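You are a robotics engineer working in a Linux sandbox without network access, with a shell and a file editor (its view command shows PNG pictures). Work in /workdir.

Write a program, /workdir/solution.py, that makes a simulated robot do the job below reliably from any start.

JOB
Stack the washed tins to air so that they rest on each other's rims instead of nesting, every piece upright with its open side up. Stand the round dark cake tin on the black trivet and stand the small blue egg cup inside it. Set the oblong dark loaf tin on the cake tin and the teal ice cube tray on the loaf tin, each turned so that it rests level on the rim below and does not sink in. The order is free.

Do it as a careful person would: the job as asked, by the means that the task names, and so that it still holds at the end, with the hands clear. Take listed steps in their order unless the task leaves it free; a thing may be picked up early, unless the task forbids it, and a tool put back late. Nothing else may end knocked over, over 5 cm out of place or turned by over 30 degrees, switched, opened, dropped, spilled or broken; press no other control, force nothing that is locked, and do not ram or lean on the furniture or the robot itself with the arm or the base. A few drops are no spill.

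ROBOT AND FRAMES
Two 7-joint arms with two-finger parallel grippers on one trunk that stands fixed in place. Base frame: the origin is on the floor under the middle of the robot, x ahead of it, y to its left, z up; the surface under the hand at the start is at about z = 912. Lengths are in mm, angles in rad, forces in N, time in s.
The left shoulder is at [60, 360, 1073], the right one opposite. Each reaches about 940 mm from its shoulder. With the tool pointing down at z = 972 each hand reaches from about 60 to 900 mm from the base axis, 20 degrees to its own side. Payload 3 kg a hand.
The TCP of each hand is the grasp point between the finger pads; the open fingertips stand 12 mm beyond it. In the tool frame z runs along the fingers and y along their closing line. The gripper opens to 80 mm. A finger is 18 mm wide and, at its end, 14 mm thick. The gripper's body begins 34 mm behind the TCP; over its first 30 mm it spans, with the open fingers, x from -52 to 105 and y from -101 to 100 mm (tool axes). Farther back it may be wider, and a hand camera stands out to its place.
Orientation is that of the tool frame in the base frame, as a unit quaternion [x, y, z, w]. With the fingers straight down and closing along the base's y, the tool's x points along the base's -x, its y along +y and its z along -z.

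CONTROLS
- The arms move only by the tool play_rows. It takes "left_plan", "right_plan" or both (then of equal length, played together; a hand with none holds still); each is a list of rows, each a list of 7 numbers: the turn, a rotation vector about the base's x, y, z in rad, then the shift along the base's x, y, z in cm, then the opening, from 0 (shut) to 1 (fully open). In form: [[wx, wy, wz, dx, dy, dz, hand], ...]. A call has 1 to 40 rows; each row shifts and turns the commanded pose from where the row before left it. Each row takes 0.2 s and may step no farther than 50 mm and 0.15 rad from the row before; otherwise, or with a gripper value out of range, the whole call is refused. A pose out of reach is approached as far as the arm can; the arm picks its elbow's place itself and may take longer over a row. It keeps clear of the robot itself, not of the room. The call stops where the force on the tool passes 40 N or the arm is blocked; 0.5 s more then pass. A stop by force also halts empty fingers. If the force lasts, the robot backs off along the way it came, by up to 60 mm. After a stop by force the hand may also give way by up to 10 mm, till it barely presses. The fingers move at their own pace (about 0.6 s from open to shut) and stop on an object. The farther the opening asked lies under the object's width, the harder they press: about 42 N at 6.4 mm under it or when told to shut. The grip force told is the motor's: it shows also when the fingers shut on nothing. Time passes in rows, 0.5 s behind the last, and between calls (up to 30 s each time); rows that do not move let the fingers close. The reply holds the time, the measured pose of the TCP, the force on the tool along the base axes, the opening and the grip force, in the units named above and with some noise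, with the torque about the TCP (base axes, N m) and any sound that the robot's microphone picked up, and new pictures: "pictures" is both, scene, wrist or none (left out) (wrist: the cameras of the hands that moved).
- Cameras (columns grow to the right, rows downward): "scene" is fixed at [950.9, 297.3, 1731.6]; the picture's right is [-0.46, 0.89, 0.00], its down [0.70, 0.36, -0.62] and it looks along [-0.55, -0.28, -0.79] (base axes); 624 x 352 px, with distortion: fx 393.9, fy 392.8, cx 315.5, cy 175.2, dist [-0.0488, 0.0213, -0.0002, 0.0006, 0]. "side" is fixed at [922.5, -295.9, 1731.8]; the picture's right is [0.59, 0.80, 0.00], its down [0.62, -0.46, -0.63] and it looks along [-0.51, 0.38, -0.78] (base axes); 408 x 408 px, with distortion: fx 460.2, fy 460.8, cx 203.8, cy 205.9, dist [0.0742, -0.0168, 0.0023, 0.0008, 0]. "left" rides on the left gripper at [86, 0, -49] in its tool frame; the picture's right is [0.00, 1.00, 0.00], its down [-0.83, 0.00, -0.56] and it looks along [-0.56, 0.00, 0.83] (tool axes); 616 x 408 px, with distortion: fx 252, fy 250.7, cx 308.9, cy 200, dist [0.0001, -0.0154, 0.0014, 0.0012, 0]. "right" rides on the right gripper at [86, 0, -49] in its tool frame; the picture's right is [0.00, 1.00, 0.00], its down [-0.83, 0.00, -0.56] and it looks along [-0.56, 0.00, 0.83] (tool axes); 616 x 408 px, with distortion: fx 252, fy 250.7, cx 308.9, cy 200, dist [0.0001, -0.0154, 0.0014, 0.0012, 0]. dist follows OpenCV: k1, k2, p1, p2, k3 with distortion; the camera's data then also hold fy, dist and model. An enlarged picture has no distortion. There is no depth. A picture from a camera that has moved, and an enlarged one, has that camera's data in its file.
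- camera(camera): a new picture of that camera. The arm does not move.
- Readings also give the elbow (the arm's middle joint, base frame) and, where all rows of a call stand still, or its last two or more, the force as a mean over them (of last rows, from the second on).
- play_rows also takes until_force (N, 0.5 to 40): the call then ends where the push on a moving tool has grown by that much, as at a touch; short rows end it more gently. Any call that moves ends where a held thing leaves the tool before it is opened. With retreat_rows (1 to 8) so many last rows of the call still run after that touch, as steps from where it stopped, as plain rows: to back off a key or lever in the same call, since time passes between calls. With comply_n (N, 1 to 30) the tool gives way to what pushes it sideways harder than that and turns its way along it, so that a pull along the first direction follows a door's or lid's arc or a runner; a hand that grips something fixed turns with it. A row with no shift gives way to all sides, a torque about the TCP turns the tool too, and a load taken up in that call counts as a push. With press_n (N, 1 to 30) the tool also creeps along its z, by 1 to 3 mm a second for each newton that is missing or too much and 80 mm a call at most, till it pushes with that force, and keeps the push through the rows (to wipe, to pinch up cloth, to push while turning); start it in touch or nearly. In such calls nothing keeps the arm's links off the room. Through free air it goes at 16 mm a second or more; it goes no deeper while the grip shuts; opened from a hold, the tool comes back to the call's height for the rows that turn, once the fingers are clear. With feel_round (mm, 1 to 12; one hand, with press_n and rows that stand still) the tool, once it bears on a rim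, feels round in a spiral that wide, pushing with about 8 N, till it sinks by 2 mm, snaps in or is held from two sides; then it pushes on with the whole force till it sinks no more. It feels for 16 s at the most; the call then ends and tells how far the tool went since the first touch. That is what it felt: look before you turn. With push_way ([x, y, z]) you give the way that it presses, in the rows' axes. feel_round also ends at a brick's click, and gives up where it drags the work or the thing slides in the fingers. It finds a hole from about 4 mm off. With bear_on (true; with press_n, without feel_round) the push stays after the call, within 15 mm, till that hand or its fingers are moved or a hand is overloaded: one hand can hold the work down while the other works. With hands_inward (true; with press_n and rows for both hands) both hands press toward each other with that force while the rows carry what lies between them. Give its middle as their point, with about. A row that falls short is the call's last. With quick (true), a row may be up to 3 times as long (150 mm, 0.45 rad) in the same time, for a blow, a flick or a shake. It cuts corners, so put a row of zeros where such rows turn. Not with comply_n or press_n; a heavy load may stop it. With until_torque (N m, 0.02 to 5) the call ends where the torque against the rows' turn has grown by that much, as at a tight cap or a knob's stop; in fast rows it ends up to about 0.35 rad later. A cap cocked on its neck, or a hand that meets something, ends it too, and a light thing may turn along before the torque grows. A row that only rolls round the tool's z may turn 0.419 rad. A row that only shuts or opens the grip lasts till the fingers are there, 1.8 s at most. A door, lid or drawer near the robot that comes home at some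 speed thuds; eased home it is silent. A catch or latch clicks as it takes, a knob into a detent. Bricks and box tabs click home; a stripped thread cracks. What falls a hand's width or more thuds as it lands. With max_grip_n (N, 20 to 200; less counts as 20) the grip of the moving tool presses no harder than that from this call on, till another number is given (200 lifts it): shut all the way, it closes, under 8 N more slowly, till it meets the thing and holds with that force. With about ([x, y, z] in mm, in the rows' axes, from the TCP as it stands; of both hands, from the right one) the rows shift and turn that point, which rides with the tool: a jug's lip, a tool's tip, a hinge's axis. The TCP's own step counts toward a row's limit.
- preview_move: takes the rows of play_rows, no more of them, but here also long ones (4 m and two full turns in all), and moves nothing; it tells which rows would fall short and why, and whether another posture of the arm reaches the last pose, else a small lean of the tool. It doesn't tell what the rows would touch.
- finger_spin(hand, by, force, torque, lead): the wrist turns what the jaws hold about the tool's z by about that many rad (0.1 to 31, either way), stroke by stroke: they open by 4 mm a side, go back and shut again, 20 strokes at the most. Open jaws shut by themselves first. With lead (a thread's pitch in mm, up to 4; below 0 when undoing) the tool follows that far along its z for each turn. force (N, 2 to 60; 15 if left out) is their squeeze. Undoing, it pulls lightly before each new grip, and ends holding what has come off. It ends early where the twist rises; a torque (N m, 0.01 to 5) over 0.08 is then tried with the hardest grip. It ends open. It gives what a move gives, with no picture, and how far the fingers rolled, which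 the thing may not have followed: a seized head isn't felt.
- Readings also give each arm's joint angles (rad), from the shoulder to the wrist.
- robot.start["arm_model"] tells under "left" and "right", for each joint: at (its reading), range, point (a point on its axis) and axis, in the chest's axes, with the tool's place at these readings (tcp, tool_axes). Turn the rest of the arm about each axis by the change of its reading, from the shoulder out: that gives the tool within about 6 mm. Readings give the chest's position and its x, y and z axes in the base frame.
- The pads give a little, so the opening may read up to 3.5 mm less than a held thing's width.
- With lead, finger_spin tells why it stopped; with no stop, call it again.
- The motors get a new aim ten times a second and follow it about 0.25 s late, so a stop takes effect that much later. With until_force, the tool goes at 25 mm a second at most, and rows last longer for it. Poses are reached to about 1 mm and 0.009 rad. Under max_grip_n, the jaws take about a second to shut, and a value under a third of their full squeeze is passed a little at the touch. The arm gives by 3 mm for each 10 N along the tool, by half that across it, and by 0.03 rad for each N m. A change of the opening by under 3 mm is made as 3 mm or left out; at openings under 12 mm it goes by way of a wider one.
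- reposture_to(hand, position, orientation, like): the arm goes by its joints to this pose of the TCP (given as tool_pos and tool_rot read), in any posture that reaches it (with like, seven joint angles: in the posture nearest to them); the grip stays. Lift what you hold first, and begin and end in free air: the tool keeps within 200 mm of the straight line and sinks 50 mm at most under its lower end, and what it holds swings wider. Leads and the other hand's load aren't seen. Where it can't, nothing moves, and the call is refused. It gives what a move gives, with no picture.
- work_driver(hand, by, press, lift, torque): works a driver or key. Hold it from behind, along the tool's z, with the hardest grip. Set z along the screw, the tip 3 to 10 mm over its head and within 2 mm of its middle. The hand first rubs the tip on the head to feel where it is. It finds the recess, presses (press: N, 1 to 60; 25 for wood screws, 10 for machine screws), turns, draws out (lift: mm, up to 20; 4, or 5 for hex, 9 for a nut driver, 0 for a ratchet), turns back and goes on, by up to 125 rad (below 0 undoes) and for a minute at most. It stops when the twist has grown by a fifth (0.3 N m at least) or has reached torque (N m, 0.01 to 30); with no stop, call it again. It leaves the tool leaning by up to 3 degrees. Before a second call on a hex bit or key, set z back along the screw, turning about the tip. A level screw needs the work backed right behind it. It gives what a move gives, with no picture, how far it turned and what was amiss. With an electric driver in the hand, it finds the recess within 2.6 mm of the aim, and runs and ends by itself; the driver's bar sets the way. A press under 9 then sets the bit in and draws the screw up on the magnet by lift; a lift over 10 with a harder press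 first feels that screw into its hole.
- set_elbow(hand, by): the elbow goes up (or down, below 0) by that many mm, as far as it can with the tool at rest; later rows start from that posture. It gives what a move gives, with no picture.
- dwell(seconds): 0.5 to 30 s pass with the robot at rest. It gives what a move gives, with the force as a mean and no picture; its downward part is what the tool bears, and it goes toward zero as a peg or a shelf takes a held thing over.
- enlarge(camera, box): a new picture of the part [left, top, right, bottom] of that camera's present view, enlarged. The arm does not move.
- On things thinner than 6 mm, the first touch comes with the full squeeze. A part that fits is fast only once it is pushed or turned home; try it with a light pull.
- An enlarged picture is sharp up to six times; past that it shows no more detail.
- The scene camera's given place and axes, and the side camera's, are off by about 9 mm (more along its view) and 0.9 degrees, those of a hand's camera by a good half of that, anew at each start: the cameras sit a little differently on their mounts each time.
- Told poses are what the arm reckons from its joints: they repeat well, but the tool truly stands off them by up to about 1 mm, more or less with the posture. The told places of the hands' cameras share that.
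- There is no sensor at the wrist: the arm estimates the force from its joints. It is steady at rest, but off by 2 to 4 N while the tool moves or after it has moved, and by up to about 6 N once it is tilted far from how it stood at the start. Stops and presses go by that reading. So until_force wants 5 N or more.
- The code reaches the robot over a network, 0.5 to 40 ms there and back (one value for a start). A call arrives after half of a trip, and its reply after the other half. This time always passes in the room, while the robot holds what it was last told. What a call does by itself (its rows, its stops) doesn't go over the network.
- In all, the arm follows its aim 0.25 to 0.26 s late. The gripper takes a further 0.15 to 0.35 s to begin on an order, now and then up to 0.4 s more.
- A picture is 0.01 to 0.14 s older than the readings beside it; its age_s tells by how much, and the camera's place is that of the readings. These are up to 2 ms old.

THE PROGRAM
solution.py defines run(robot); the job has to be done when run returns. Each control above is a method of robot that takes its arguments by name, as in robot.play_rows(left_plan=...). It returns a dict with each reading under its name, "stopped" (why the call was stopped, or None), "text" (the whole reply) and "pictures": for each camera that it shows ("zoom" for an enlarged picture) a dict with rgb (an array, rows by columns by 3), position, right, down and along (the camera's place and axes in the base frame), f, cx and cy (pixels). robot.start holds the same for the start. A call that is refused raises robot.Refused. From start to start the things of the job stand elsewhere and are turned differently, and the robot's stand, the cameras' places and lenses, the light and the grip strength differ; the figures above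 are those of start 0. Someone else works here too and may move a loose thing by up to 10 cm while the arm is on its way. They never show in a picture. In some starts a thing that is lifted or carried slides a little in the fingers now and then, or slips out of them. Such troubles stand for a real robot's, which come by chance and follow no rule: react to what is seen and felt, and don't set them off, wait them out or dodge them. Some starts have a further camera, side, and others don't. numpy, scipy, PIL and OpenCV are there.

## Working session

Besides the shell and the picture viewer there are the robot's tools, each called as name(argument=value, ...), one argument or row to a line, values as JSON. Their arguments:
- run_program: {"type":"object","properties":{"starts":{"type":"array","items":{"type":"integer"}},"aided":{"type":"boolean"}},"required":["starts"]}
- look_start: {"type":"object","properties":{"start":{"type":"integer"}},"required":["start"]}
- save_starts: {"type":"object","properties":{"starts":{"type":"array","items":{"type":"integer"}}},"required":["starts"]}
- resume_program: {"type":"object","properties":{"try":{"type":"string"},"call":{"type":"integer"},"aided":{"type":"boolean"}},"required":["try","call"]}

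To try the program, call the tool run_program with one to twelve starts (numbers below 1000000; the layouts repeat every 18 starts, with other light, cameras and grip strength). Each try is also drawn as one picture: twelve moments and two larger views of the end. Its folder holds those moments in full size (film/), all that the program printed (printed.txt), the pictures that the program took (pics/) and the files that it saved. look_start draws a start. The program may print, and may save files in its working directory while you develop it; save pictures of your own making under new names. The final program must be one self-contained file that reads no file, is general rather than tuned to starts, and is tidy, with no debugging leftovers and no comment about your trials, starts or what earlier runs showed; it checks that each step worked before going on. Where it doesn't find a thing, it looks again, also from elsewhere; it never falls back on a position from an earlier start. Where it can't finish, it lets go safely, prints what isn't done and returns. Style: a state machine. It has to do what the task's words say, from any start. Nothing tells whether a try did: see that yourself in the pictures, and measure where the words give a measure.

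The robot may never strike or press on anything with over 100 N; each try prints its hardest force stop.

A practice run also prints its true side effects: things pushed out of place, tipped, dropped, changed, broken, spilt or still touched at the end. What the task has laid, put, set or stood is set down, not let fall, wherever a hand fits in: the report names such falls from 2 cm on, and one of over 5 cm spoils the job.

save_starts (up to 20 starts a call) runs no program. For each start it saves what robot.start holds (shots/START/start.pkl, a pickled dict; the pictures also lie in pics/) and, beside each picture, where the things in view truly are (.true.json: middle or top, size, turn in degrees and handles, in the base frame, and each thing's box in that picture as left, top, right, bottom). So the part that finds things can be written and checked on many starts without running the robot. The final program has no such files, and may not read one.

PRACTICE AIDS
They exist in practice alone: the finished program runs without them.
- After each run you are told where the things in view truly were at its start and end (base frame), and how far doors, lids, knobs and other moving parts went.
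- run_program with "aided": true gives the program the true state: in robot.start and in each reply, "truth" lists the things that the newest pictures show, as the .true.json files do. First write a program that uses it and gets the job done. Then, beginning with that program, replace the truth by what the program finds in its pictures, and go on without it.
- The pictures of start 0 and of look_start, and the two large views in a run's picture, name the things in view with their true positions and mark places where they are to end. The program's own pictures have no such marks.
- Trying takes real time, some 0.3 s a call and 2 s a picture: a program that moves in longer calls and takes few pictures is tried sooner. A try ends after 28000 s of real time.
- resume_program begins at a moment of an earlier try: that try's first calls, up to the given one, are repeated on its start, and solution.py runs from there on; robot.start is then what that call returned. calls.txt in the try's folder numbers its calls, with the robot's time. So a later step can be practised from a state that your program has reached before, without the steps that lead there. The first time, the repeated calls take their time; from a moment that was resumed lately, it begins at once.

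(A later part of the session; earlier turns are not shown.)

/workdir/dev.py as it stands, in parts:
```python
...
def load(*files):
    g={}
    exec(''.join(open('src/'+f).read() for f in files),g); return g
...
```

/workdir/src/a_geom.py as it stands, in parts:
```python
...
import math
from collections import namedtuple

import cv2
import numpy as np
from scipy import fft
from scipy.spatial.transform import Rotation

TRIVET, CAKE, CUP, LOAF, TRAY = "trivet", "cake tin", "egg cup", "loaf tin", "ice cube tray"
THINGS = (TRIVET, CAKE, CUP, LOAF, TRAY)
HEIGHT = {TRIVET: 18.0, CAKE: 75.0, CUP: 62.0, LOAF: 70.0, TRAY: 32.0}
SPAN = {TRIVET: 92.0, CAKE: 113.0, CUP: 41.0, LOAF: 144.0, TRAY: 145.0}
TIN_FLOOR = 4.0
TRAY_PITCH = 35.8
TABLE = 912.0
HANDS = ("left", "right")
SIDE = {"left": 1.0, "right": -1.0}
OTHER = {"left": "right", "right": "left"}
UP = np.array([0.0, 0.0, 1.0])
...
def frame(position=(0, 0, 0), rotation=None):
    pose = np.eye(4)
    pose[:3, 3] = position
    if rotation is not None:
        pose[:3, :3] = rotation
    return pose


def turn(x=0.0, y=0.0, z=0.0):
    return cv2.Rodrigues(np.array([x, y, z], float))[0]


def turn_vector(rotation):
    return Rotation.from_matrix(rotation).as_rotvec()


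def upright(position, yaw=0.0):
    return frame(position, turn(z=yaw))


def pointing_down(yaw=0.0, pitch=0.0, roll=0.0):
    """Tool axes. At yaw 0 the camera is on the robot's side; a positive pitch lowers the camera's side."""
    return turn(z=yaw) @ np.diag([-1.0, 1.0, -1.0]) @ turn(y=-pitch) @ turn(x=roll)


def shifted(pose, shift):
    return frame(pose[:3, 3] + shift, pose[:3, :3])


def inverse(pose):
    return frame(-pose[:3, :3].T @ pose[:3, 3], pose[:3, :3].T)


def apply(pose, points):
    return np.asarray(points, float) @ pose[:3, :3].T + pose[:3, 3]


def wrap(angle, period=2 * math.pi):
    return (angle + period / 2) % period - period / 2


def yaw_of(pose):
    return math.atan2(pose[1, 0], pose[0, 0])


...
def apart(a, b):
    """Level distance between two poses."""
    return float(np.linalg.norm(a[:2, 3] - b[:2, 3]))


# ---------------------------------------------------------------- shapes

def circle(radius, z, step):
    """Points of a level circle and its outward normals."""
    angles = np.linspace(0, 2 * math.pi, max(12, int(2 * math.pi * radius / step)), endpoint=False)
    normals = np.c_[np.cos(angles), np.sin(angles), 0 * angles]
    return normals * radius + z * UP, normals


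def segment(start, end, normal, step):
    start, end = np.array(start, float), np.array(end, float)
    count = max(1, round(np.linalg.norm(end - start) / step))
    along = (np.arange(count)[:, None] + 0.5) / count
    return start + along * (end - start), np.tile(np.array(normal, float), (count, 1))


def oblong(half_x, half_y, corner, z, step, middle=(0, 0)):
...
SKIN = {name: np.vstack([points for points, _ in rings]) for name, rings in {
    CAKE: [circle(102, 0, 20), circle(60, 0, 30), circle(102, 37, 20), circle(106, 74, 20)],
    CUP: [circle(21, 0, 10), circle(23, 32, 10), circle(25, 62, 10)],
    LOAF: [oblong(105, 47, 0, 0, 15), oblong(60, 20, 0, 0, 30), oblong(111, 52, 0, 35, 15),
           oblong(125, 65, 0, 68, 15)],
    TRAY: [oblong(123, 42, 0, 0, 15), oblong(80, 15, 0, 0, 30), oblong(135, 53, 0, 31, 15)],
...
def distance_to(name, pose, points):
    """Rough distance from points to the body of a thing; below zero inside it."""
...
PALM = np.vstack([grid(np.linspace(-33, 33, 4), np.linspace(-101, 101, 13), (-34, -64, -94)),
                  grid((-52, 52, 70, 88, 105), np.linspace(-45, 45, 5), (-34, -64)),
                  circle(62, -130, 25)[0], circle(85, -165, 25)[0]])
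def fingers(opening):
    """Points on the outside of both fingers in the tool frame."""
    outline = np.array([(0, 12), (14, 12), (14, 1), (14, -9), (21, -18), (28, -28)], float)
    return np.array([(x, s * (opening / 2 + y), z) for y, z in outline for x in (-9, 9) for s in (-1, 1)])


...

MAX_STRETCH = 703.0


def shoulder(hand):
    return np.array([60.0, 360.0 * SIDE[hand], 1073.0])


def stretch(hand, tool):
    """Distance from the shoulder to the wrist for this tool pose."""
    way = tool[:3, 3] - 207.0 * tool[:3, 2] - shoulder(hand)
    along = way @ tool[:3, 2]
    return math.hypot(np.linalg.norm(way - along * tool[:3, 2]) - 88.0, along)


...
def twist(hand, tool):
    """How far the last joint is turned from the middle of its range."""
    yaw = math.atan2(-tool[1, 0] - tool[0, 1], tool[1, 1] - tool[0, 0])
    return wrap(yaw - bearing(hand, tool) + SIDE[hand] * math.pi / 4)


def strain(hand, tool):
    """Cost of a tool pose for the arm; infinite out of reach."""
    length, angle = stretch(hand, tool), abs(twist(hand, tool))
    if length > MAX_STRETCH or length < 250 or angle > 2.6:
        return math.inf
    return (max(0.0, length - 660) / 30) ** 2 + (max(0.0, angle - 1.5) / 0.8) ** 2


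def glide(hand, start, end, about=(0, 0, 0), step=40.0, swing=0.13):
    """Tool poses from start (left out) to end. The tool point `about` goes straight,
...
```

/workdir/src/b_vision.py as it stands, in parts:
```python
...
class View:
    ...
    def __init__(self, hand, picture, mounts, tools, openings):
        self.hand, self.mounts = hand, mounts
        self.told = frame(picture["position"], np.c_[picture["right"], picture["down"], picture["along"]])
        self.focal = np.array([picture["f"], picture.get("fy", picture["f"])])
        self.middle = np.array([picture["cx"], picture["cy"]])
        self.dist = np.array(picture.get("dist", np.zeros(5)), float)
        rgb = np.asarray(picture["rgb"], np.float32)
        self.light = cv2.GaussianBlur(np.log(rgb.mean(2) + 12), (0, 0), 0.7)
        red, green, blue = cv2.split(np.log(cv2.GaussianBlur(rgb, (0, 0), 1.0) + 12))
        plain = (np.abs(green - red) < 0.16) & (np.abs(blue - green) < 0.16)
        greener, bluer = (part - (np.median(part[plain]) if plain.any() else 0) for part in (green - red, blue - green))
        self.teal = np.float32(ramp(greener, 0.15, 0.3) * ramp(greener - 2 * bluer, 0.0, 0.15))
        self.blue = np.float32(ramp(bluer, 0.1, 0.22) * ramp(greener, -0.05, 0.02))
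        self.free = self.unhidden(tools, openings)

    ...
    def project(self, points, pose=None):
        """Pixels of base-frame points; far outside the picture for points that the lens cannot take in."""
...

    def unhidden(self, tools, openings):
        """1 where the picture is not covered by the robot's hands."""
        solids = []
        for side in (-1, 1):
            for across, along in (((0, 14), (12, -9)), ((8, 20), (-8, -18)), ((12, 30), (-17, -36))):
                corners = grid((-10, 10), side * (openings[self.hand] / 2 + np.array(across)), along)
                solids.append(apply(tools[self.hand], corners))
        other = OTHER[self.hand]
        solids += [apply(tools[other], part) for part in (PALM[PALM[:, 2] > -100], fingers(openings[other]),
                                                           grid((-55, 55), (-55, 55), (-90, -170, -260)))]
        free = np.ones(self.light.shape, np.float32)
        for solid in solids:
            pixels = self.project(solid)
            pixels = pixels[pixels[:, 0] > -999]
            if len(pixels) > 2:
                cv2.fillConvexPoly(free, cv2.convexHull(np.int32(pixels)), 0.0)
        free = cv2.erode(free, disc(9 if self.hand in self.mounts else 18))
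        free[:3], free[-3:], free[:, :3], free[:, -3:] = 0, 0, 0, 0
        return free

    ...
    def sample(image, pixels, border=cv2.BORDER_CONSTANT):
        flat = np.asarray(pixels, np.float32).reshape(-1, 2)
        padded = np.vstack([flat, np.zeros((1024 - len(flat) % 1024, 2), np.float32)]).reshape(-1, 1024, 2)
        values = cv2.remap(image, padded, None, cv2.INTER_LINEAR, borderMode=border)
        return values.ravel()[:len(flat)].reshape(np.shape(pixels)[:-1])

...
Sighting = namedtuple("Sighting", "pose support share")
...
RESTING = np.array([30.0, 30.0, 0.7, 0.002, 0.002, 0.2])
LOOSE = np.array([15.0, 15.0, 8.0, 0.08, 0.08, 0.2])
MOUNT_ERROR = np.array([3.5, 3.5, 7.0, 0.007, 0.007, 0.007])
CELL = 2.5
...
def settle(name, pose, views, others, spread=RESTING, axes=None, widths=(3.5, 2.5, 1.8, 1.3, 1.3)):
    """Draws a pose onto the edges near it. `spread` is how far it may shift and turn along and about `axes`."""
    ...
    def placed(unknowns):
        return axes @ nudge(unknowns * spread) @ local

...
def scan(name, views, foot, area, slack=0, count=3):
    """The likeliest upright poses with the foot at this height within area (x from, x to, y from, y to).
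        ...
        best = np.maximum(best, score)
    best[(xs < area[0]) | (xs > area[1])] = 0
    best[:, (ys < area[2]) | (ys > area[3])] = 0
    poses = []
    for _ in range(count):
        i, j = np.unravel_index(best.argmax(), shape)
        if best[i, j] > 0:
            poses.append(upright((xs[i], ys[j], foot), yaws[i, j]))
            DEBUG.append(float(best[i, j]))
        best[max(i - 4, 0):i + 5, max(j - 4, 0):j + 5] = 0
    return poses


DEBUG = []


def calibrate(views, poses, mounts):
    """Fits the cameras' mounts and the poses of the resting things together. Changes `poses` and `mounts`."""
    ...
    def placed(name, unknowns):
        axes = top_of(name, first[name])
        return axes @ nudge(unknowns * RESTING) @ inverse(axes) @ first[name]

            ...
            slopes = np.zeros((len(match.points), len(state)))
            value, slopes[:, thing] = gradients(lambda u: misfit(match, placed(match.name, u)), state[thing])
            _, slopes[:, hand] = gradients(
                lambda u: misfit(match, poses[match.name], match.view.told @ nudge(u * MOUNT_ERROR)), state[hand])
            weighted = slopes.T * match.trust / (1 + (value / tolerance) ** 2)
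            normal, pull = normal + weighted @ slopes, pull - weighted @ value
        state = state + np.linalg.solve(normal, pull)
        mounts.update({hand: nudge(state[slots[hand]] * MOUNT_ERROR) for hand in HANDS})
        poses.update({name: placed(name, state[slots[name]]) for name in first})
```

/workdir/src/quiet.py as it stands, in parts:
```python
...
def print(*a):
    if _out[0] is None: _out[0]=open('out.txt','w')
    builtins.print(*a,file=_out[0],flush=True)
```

View /workdir/v/m.png

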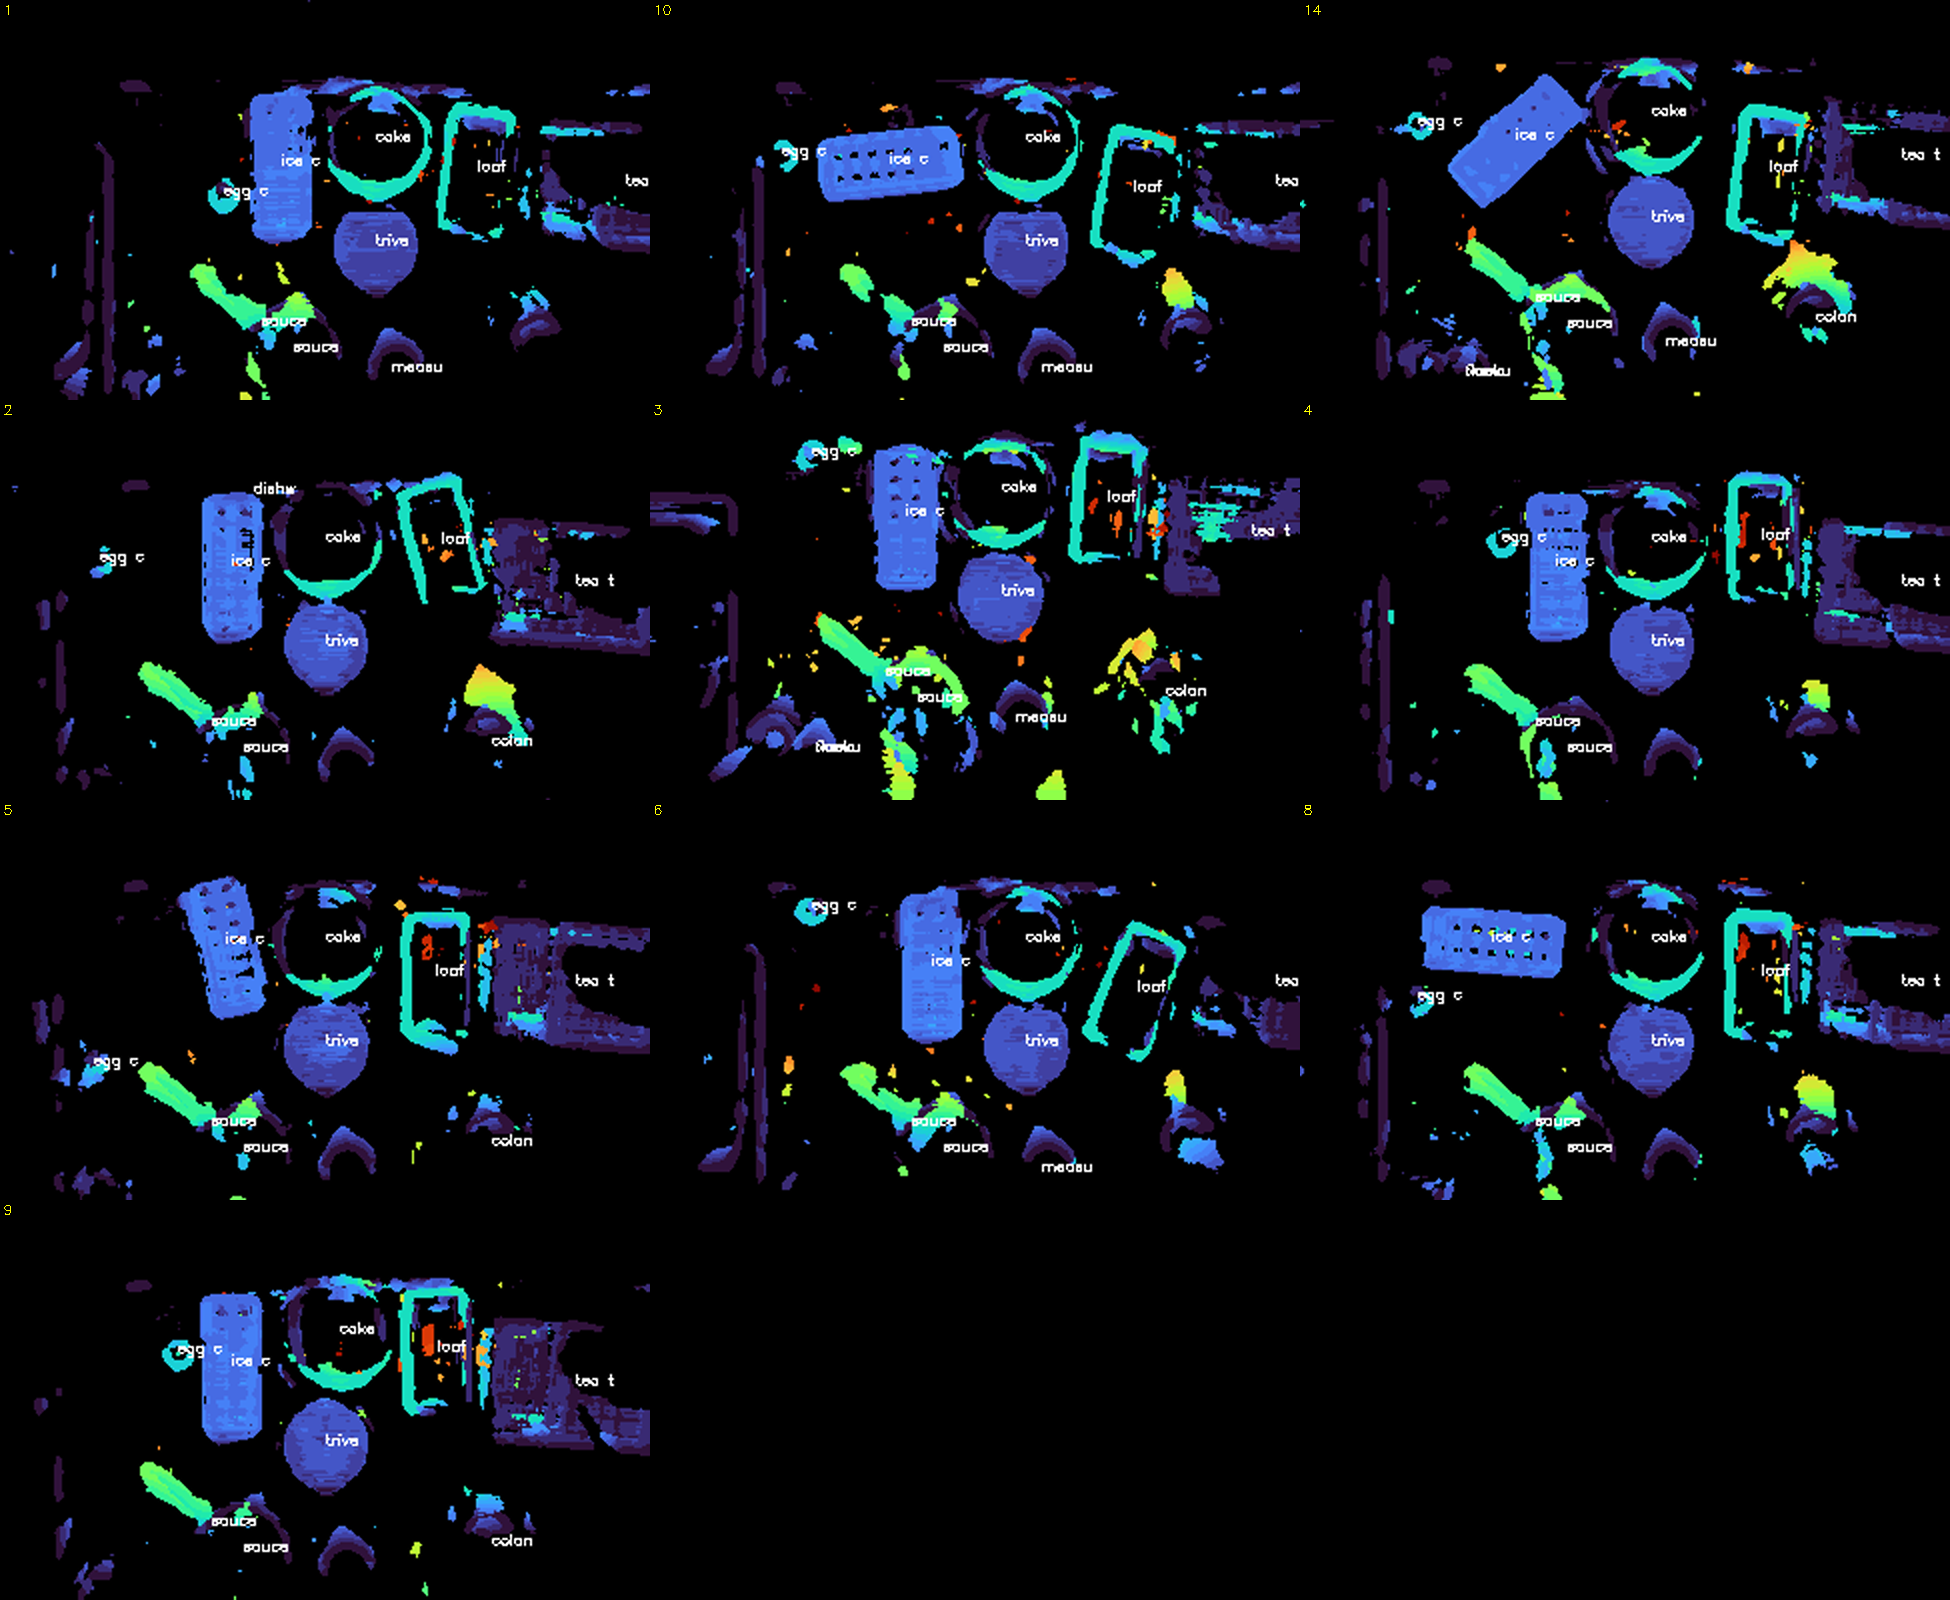

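```bash
cd /workdir && cp -r src src_v1 && python3 - <<'E'
import re
a=open('src/a_geom.py').read()
a=a.replace("from collections import namedtuple\n","from collections import Counter, namedtuple\nfrom enum import Enum\n").replace("from scipy import fft\n","from scipy import fft, ndimage\n")
a=a.replace('''THINGS = (TRIVET, CAKE, CUP, LOAF, TRAY)
''','''THINGS = (TRIVET, CAKE, CUP, LOAF, TRAY)
BELOW = {CAKE: TRIVET, CUP: CAKE, LOAF: CAKE, TRAY: LOAF}
''')
a=a.replace('''TABLE = 912.0
''','''TABLE = 912.0
WITHIN_REACH = (260.0, 920.0, -660.0, 660.0)
''')
a=a.replace('''    return float(np.linalg.norm(a[:2, 3] - b[:2, 3]))
''','''    return float(np.linalg.norm(a[:2, 3] - b[:2, 3]))


def same_pose(a, b, shift, angle):
    swing = turn_vector(a[:3, :3] @ b[:3, :3].T)
    return np.linalg.norm(a[:3, 3] - b[:3, 3]) < shift and np.linalg.norm(swing) < angle


def turned_like(name, pose, model):
    """Of the poses that the thing's symmetry makes equal to `pose`, the one turned most like `model`."""
    angle = turn_vector(pose[:3, :3].T @ model[:3, :3])[2]
    return pose @ frame(rotation=turn(z=angle if name in (CAKE, CUP) else angle - wrap(angle, math.pi)))


def around(pose, reach):
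    """A square of the table as (x from, x to, y from, y to)."""
    x, y = pose[:2, 3]
    return x - reach, x + reach, y - reach, y + reach
''')
a=a.replace('''    return (max(0.0, length - 660) / 30) ** 2 + (max(0.0, angle - 1.5) / 0.8) ** 2
''','''    across = -SIDE[hand] * tool[1, 3]
    excesses = (length - 660) / 30, (320 - length) / 70, (angle - 1.5) / 0.8, (across - 60) / 130
    return sum(max(0.0, excess) ** 2 for excess in excesses)


def vantage(point, away, rise):
    """The tool pose whose camera looks at a point from `away` (x, y) and `rise` off, past the fingers."""
    rotation = pointing_down(math.atan2(-away[1], -away[0]), math.atan2(math.hypot(*away), rise) - 0.42)
    return frame(point + (*away, rise) - rotation @ CAMERA, rotation)
''')
a=a.replace('''MAX_STRETCH = 703.0
''','''MAX_STRETCH = 703.0
CAMERA = np.array([86.0, 0.0, -49.0])
''')
open('src/a_geom.py','w').write(a)

b=open('src/b_vision.py').read()
b=b.replace("            DEBUG.append(float(best[i, j]))\n","").replace("DEBUG = []\n\n\n","")
b=b.replace('''        self.hand, self.mounts = hand, mounts
''','''        self.hand, self.mounts, self.tools, self.openings = hand, mounts, tools, openings
''')
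b=b.replace("self.free = self.unhidden(tools, openings)","self.free = self.unhidden()")
b=b.replace('''    def unhidden(self, tools, openings):
        """1 where the picture is not covered by the robot's hands."""
        solids = []
''','''    def unhidden(self):
        """1 where the picture is not covered by the robot's hands."""
        tools, openings, solids = self.tools, self.openings, []
''')
b=b.replace('''LOOSE = np.array([15.0, 15.0, 8.0, 0.08, 0.08, 0.2])
''','''LOOSE = np.array([10.0, 10.0, 8.0, 0.08, 0.08, 0.08])
IN_HAND = np.array([7.0, 2.5, 10.0, 0.07, 0.09, 0.08])
''')
b=b.replace('''        poses.update({name: placed(name, state[slots[name]]) for name in first})
''','''        poses.update({name: placed(name, state[slots[name]]) for name in first})
    for view in views:
        view.free = view.unhidden()


def evidence(sighting):
    return sighting.share * (sighting.support - 0.35)


def sure(sighting):
    return sighting.support > 0.52 and sighting.share > 0.15


def locate(name, views, others, foot, area, guesses=()):
    """The best sighting of a thing standing upright with its foot at this height."""
    sightings = [settle(name, pose, views, others) for pose in (*guesses, *scan(name, views, foot, area, 1, 4))]
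    return max(sightings, key=evidence, default=Sighting(None, 0.0, 0.0))


RELIEF_CELL = 4.0
RELIEF_GRID = np.stack(np.meshgrid(np.arange(250, 1050, RELIEF_CELL), np.arange(-660, 660, RELIEF_CELL), [0.0],
                                   indexing="ij"), -1)[:, :, 0]


def relief(views, poses):
    """Heights of whatever else stands about, from the edges on which the views agree; zero where nothing does."""
    best = np.zeros(RELIEF_GRID.shape[:2], np.float32)
    heights = np.zeros_like(best)
    soft = [cv2.GaussianBlur(view.light, (0, 0), 1.0) for view in views]
    for z in np.arange(TABLE, TABLE + 220, 7):
        total, squares, count = 0.0, 0.0, 0.0
        for view, light in zip(views, soft):
            pixels = view.project(RELIEF_GRID + UP * z)
            shown = np.float32(view.sample(view.free, pixels) > 0.99)
            slope = np.array(np.gradient(view.sample(light, pixels, cv2.BORDER_REPLICATE)))
            slope *= shown / np.sqrt((slope ** 2).sum(0) + 0.06 ** 2)
            total, squares, count = total + slope, squares + (slope ** 2).sum(0), count + shown
        pairs = cv2.blur(np.maximum(count * (count - 1), 6), (5, 5))
        agreement = cv2.blur((total ** 2).sum(0) - squares, (5, 5)) / pairs
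        heights[agreement > best] = z
        best = np.maximum(best, agreement)
    solid = (best > 0.25) & (heights > TABLE + 25)
    for name, pose in poses.items():
        level = RELIEF_GRID.reshape(-1, 3) + UP * (pose[2, 3] + 2)
        solid &= distance_to(name, pose, level).reshape(solid.shape) > 35
    heights = ndimage.minimum_filter(heights * solid, 3)
    radius = RELIEF_CELL * np.hypot(*np.mgrid[-8:9, -8:9])
    return ndimage.grey_dilation(heights, structure=-2.5 * np.maximum(radius - 10, 0))
''')
open('src/b_vision.py','w').write(b)
E
cat > src/c_plan.py <<'E'


# ---------------------------------------------------------------- grasps and plans

Grasp = namedtuple("Grasp", "tool opening cost")
Plan = namedtuple("Plan", "hand grasp goal cost")

HOVER = 50.0
CLEARANCE = 38.0
SAG = 20.0
GRIP_WIDTH = {CAKE: (1.2, 12.0), LOAF: (1.2, 12.0), TRAY: (2.0, 12.0), CUP: (36.0, 54.0)}
RELEASE = {CAKE: 30.0, LOAF: 32.0, TRAY: 24.0, CUP: 68.0}


def grasps_of(name):
    """Tool poses in the thing's frame. Tins are pinched deep on a wall, so that the lip lies over the pads."""
    found = []

    def add(position, rotation, opening, cost):
        found.append(Grasp(frame(position, rotation), opening, cost))

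    for flip in (0.0, math.pi):
        if name == CAKE:
            for angle in np.radians(np.arange(0, 360, 15)):
                add(turn(z=angle) @ (0, 96.5, 52), pointing_down(angle + flip), 40.0, 0.0)
        elif name == LOAF:
            for angle, out, lean, cost in ((0, 52.0, 0.14, 0.0), (1, 112.5, 0.17, 3.0),
                                           (2, 52.0, 0.14, 0.0), (3, 112.5, 0.17, 3.0)):
                wall = turn(z=angle * math.pi / 2)
                add(wall @ (0, out, 48), wall @ turn(x=-lean) @ pointing_down(flip), 38.0, cost)
        elif name == TRAY:
            for row in range(-2, 3):
                for pitch in (0.0, -0.15):
                    add((row * TRAY_PITCH, 0, 22), pointing_down(flip, pitch), 27.0, 1.2 * row ** 2 - 8 * pitch)
        else:
            for angle in np.radians(np.arange(0, 180, 15)):
                for pitch in (0.0, -0.17, -0.28):
                    add((0, 0, 47 - 12 * pitch), pointing_down(angle + flip, pitch), 80.0, -5 * pitch)
    return found


def backed_off(tool, distance):
    return shifted(tool, -distance * tool[:3, 2])


def at_height(pose, height):
    return shifted(pose, UP * (height - pose[2, 3]))


def crowding(gap, wanted=14.0, least=2.0):
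    """Cost of passing a thing at this distance."""
    return math.inf if gap < least else 6.0 * (max(0.0, wanted - gap) / wanted) ** 2


class Room:
    """Where the things of the job are believed to be, and what else stands about."""

    def __init__(self):
        self.poses = {}
        self.relief = np.zeros(RELIEF_GRID.shape[:2])

    def without(self, name):
        return {other: pose for other, pose in self.poses.items() if other != name}

    def seat(self, name):
        """Where the middle of the thing's foot belongs."""
        return self.poses[BELOW[name]][:3, 3] + UP * (TIN_FLOOR if name == CUP else HEIGHT[BELOW[name]])

    def gap(self, points, name):
        """Distance from points to the things other than the named one."""
        return min(distance_to(other, pose, points).min() for other, pose in self.without(name).items())

    def clutter(self, points):
        """Cost of bringing these points near whatever else stands about."""
        cells = np.rint((points - RELIEF_GRID[0, 0])[:, :2] / RELIEF_CELL).astype(int)
        rows, columns = np.clip(cells, 0, np.array(self.relief.shape) - 1).T
        return (max(0.0, (self.relief[rows, columns] + 10 - points[:, 2]).max()) / 14) ** 2

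    def hand_cost(self, hand, tool, opening, name, pose):
        """Cost of having the hand at `tool` while it is about to take, or to let go of, the thing at `pose`."""
        cost = strain(hand, tool) + 0.5 * strain(hand, backed_off(tool, HOVER))
        if cost == math.inf:
            return cost
        palm = apply(tool, PALM)
        points = np.vstack([palm, apply(tool, fingers(opening))])
        gap = min(self.gap(points, name), distance_to(name, pose, palm).min() + 4, points[:, 2].min() - TABLE + 6)
        return cost + crowding(gap) + self.clutter(points)

    def carry_path(self, hand, name, tool, hold, goal, step=25.0):
        """Tool poses that take the lifted thing clear of what is in the way to over the goal; and their cost."""
        start = tool @ hold
        level = upright(start[:3, 3], yaw_of(start))
        body = np.vstack([apply(hold, SKIN[name]), apply(hold, SKIN[name] - UP * SAG), PALM, fingers(10)])
        floor = goal[2, 3] + (HEIGHT[CAKE] - TIN_FLOOR if name == CUP and goal[2, 3] > TABLE + 5 else 0)
        away = (start[:3, 3] - goal[:3, 3]) * (1, 1, 0)
        away /= max(np.linalg.norm(away), 1e-6)
        least = min(2.0, self.gap(apply(tool, body), name) - 1)
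        best = [], math.inf
        for extra in (0.0, 25.0, 60.0, 100.0):
            height = max(start[2, 3], floor + CLEARANCE) + extra
            for dodge, angle in ((0, 0), (35, 0), (35, 0.9), (35, -0.9), (70, 0), (70, 2.0), (70, -2.0)):
                high = at_height(shifted(level, dodge * turn(z=angle) @ away), height)
                path = [tool]
                for pose in (high, at_height(goal, height), at_height(goal, floor + CLEARANCE)):
                    path += glide(hand, path[-1], pose @ inverse(hold), hold[:3, 3], step, 0.09)
                cost = 0.03 * extra + 0.01 * dodge + max(strain(hand, pose) for pose in path[1:])
                if cost < best[1]:
                    points = np.vstack([apply(pose, body) for pose in path[1:]])
                    cost += crowding(self.gap(points, name), least=least) + self.clutter(points)
                    if cost < best[1]:
                        best = path[1:], cost
        return best

    def plan(self, name, goals, shunned):
        """The best hand, grasp and goal for moving a thing to one of the (pose, cost) goals, or None."""
        start, options = self.poses[name], []
        for hand in HANDS:
            for grasp in grasps_of(name):
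                tool = start @ grasp.tool
                take = grasp.cost + self.hand_cost(hand, tool, grasp.opening, name, start)
                take += 0.002 * abs(tool[1, 3] - shoulder(hand)[1])
                take += sum(3.0 for side, tried in shunned if side == hand and same_pose(tried, tool, 25, 0.4))
                if take == math.inf or tool[2, 2] > -0.6:
                    continue
                for goal, cost in goals:
                    there = goal @ grasp.tool
                    options.append(Plan(hand, grasp, goal, cost + take + strain(hand, there)
                                        + 0.3 * abs(twist(hand, there) - twist(hand, tool))))
        best = Plan(None, None, None, math.inf)
        for hand, grasp, goal, cost in sorted(options, key=lambda option: option.cost)[:600]:
            if cost >= best.cost - 0.5:
                break
            there = goal @ grasp.tool
            cost += self.hand_cost(hand, there, RELEASE[name], name, goal) - strain(hand, there)
            if cost + strain(hand, shifted(there, UP * CLEARANCE)) < best.cost - 0.5:
                lifted = shifted(start @ grasp.tool, UP * CLEARANCE)
                cost += self.carry_path(hand, name, lifted, inverse(grasp.tool), goal, 45.0)[1]
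                if cost < best.cost:
                    best = Plan(hand, grasp, goal, cost)
        return best if best.hand else None

    def goals(self, name):
        """Where the thing belongs, as (pose, cost) choices."""
        seat = self.seat(name)
        if name == TRAY:
            return [(upright(seat, yaw_of(self.poses[LOAF]) + across + skew), 3.0 * abs(skew))
                    for across in (-math.pi / 2, math.pi / 2) for skew in (0.0, -0.25, 0.25)]
        yaws = yaw_of(self.poses[name]) + np.radians(np.arange(0, 360, 15))
        if name == CUP:
            shifts = [np.zeros(3)] + [size * turn(z=angle) @ (-1, 0, 0) for size in (20, 38) for angle in (-0.5, 0.5)]
            return [(upright(seat + shift, yaw), np.linalg.norm(shift) / 30) for shift in shifts for yaw in yaws[::2]]
        if name == LOAF:
            return [(upright(seat, yaw), self.hindrance(upright(seat, yaw))) for yaw in yaws]
        return [(upright(seat, yaw), 0.0) for yaw in yaws]

    def hindrance(self, loaf):
        """How awkward a loaf tin at this pose makes it to lift the tray and to lay it across."""
        rib = frame((0, 0, HEIGHT[LOAF] + 22 + CLEARANCE))
        ends = [loaf @ rib @ frame((0, y, 0)) for y in (-TRAY_PITCH, TRAY_PITCH)]
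        cost = min(strain(hand, frame(end[:3, 3], pointing_down())) for hand in HANDS for end in ends)
        column = apply(self.poses[TRAY], SKIN[TRAY])
        column[:, 2] = loaf[2, 3] + HEIGHT[LOAF] - 2
        return min(cost + min(crowding(distance_to(LOAF, loaf, column).min(), wanted=30.0), 4.0) / 2, 5.0)
E
cat > tplan.py <<'E'
import json,glob,time,sys
exec(''.join(open('src/'+f).read() for f in ('a_geom.py','b_vision.py','c_plan.py')))
for s in range(18):
    T={}
    for f in glob.glob(f'shots/{s}/pics/*.true.json'):
        for t in json.load(open(f))['things']: T.setdefault(t['name'],t)
    room=Room()
    for n in THINGS: t=T[n]; room.poses[n]=upright([*t['centre'][:2],t['foot_top_z'][0]],math.radians(t['yaw']))
    out=[]
    for n in (CAKE,CUP,LOAF,TRAY):
        t0=time.time(); P=room.plan(n,room.goals(n),[])
        if not P: out.append(n+' NONE'); break
        out.append('%s %s c%.1f gc%.1f y%d s%d %.1fs'%(n[:4],P.hand[0],P.cost,P.grasp.cost,math.degrees(yaw_of(P.goal)),stretch(P.hand,shifted(P.goal@P.grasp.tool,UP*38)),time.time()-t0)); room.poses[n]=P.goal
    print(s,room.poses[TRIVET][:2,3],' | '.join(out))
E
python3 tplan.py
```

```text
0 [690. 100.] cake l c0.4 gc0.0 y-91 s585 0.1s | egg  r c3.2 gc-0.0 y-63 s672 1.6s | loaf l c0.1 gc0.0 y-14 s628 0.1s | ice  l c1.4 gc0.0 y-105 s651 0.1s
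1 [740. 100.] cake l c0.4 gc0.0 y0 s588 0.2s | egg  r c8.8 gc1.4 y-101 s672 1.0s | loaf l c0.4 gc0.0 y22 s624 0.1s | ice  l c3.0 gc1.2 y-67 s671 0.1s
2 [740.   0.] cake l c0.6 gc0.0 y14 s638 0.2s | egg  r c2.5 gc-0.0 y-52 s661 3.4s | loaf l c2.9 gc0.0 y-61 s676 0.1s | ice  r c5.9 gc2.4 y14 s667 0.2s
3 [640.  50.] cake l c0.5 gc0.0 y14 s513 0.1s | egg  r c3.8 gc0.9 y69 s658 0.8s | loaf l c0.1 gc0.0 y160 s604 0.1s | ice  r c1.4 gc0.0 y70 s677 0.1s
4 [740.  50.] cake l c0.5 gc0.0 y0 s643 0.1s | egg  r c6.1 gc0.9 y63 s670 2.3s | loaf l c1.3 gc0.0 y-163 s645 0.1s | ice  l c5.3 gc1.2 y-72 s690 0.1s
5 [740.   0.] cake l c0.6 gc0.0 y14 s638 0.1s | egg  r c2.5 gc-0.0 y49 s661 3.3s | loaf l c2.9 gc0.0 y-59 s677 0.1s | ice  r c5.8 gc4.8 y30 s666 0.4s
6 [740. 100.] cake l c0.4 gc0.0 y0 s654 0.2s | egg  r c8.6 gc0.9 y-11 s680 1.3s | loaf l c0.5 gc0.0 y-157 s624 0.1s | ice  l c3.0 gc1.2 y-67 s671 0.1s
7 [690. 100.] cake l c0.4 gc0.0 y0 s583 0.1s | egg  r c3.3 gc-0.0 y137 s672 1.5s | loaf l c0.1 gc0.0 y-14 s628 0.1s | ice  l c1.4 gc0.0 y75 s651 0.1s
8 [740.  50.] cake l c0.5 gc0.0 y0 s643 0.1s | egg  r c5.9 gc0.9 y-10 s670 3.0s | loaf l c1.2 gc0.0 y29 s632 0.1s | ice  l c8.4 gc1.2 y-60 s685 0.1s
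9 [740.   0.] cake l c0.6 gc0.0 y-163 s604 0.1s | egg  r c2.7 gc-0.0 y-153 s661 1.9s | loaf l c3.2 gc0.0 y-58 s680 0.1s | ice  r c6.2 gc2.4 y17 s666 0.1s
10 [740. 100.] cake l c0.4 gc0.0 y0 s654 0.2s | egg  r c8.6 gc0.9 y-99 s679 1.3s | loaf l c0.5 gc0.0 y-160 s628 0.1s | ice  l c3.7 gc1.2 y-70 s673 0.1s
11 [690. 100.] cake l c0.4 gc0.0 y0 s583 0.1s | egg  r c3.2 gc-0.0 y151 s672 1.6s | loaf l c0.1 gc0.0 y-14 s628 0.1s | ice  l c1.3 gc0.0 y75 s651 0.1s
12 [690.  50.] cake l c0.5 gc0.0 y14 s545 0.1s | egg  r c1.9 gc-0.0 y122 s661 3.4s | loaf l c0.1 gc0.0 y174 s630 0.1s | ice  l c2.4 gc0.0 y84 s670 0.1s
13 [690.  50.] cake l c0.4 gc0.0 y-5 s605 0.1s | egg  r c1.9 gc-0.0 y64 s661 3.9s | loaf l c0.1 gc0.0 y-11 s638 0.1s | ice  l c2.4 gc0.0 y78 s670 0.1s
14 [690.  50.] cake l c0.5 gc0.0 y14 s575 0.1s | egg  r c1.9 gc-0.0 y-99 s661 3.5s | loaf l c0.6 gc0.0 y-38 s674 0.0s | ice  r c3.3 gc1.2 y-128 s684 0.1s
15 [740.  50.] cake l c0.5 gc0.0 y0 s643 0.1s | egg  r c5.8 gc0.9 y-131 s670 2.0s | loaf l c1.4 gc0.0 y29 s632 0.0s | ice  l c4.6 gc1.2 y-60 s685 0.0s
16 [740. 100.] cake l c0.4 gc0.0 y0 s588 0.1s | egg  r c8.6 gc1.4 y-139 s675 0.7s | loaf l c0.3 gc0.0 y22 s626 0.0s | ice  l c4.4 gc1.2 y-68 s672 0.1s
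17 [690.  50.] cake l c0.5 gc0.0 y14 s545 0.1s | egg  r c2.0 gc-0.0 y-47 s661 2.4s | loaf l c0.2 gc0.0 y-16 s645 0.0s | ice  r c3.8 gc1.2 y-106 s691 0.0s
```

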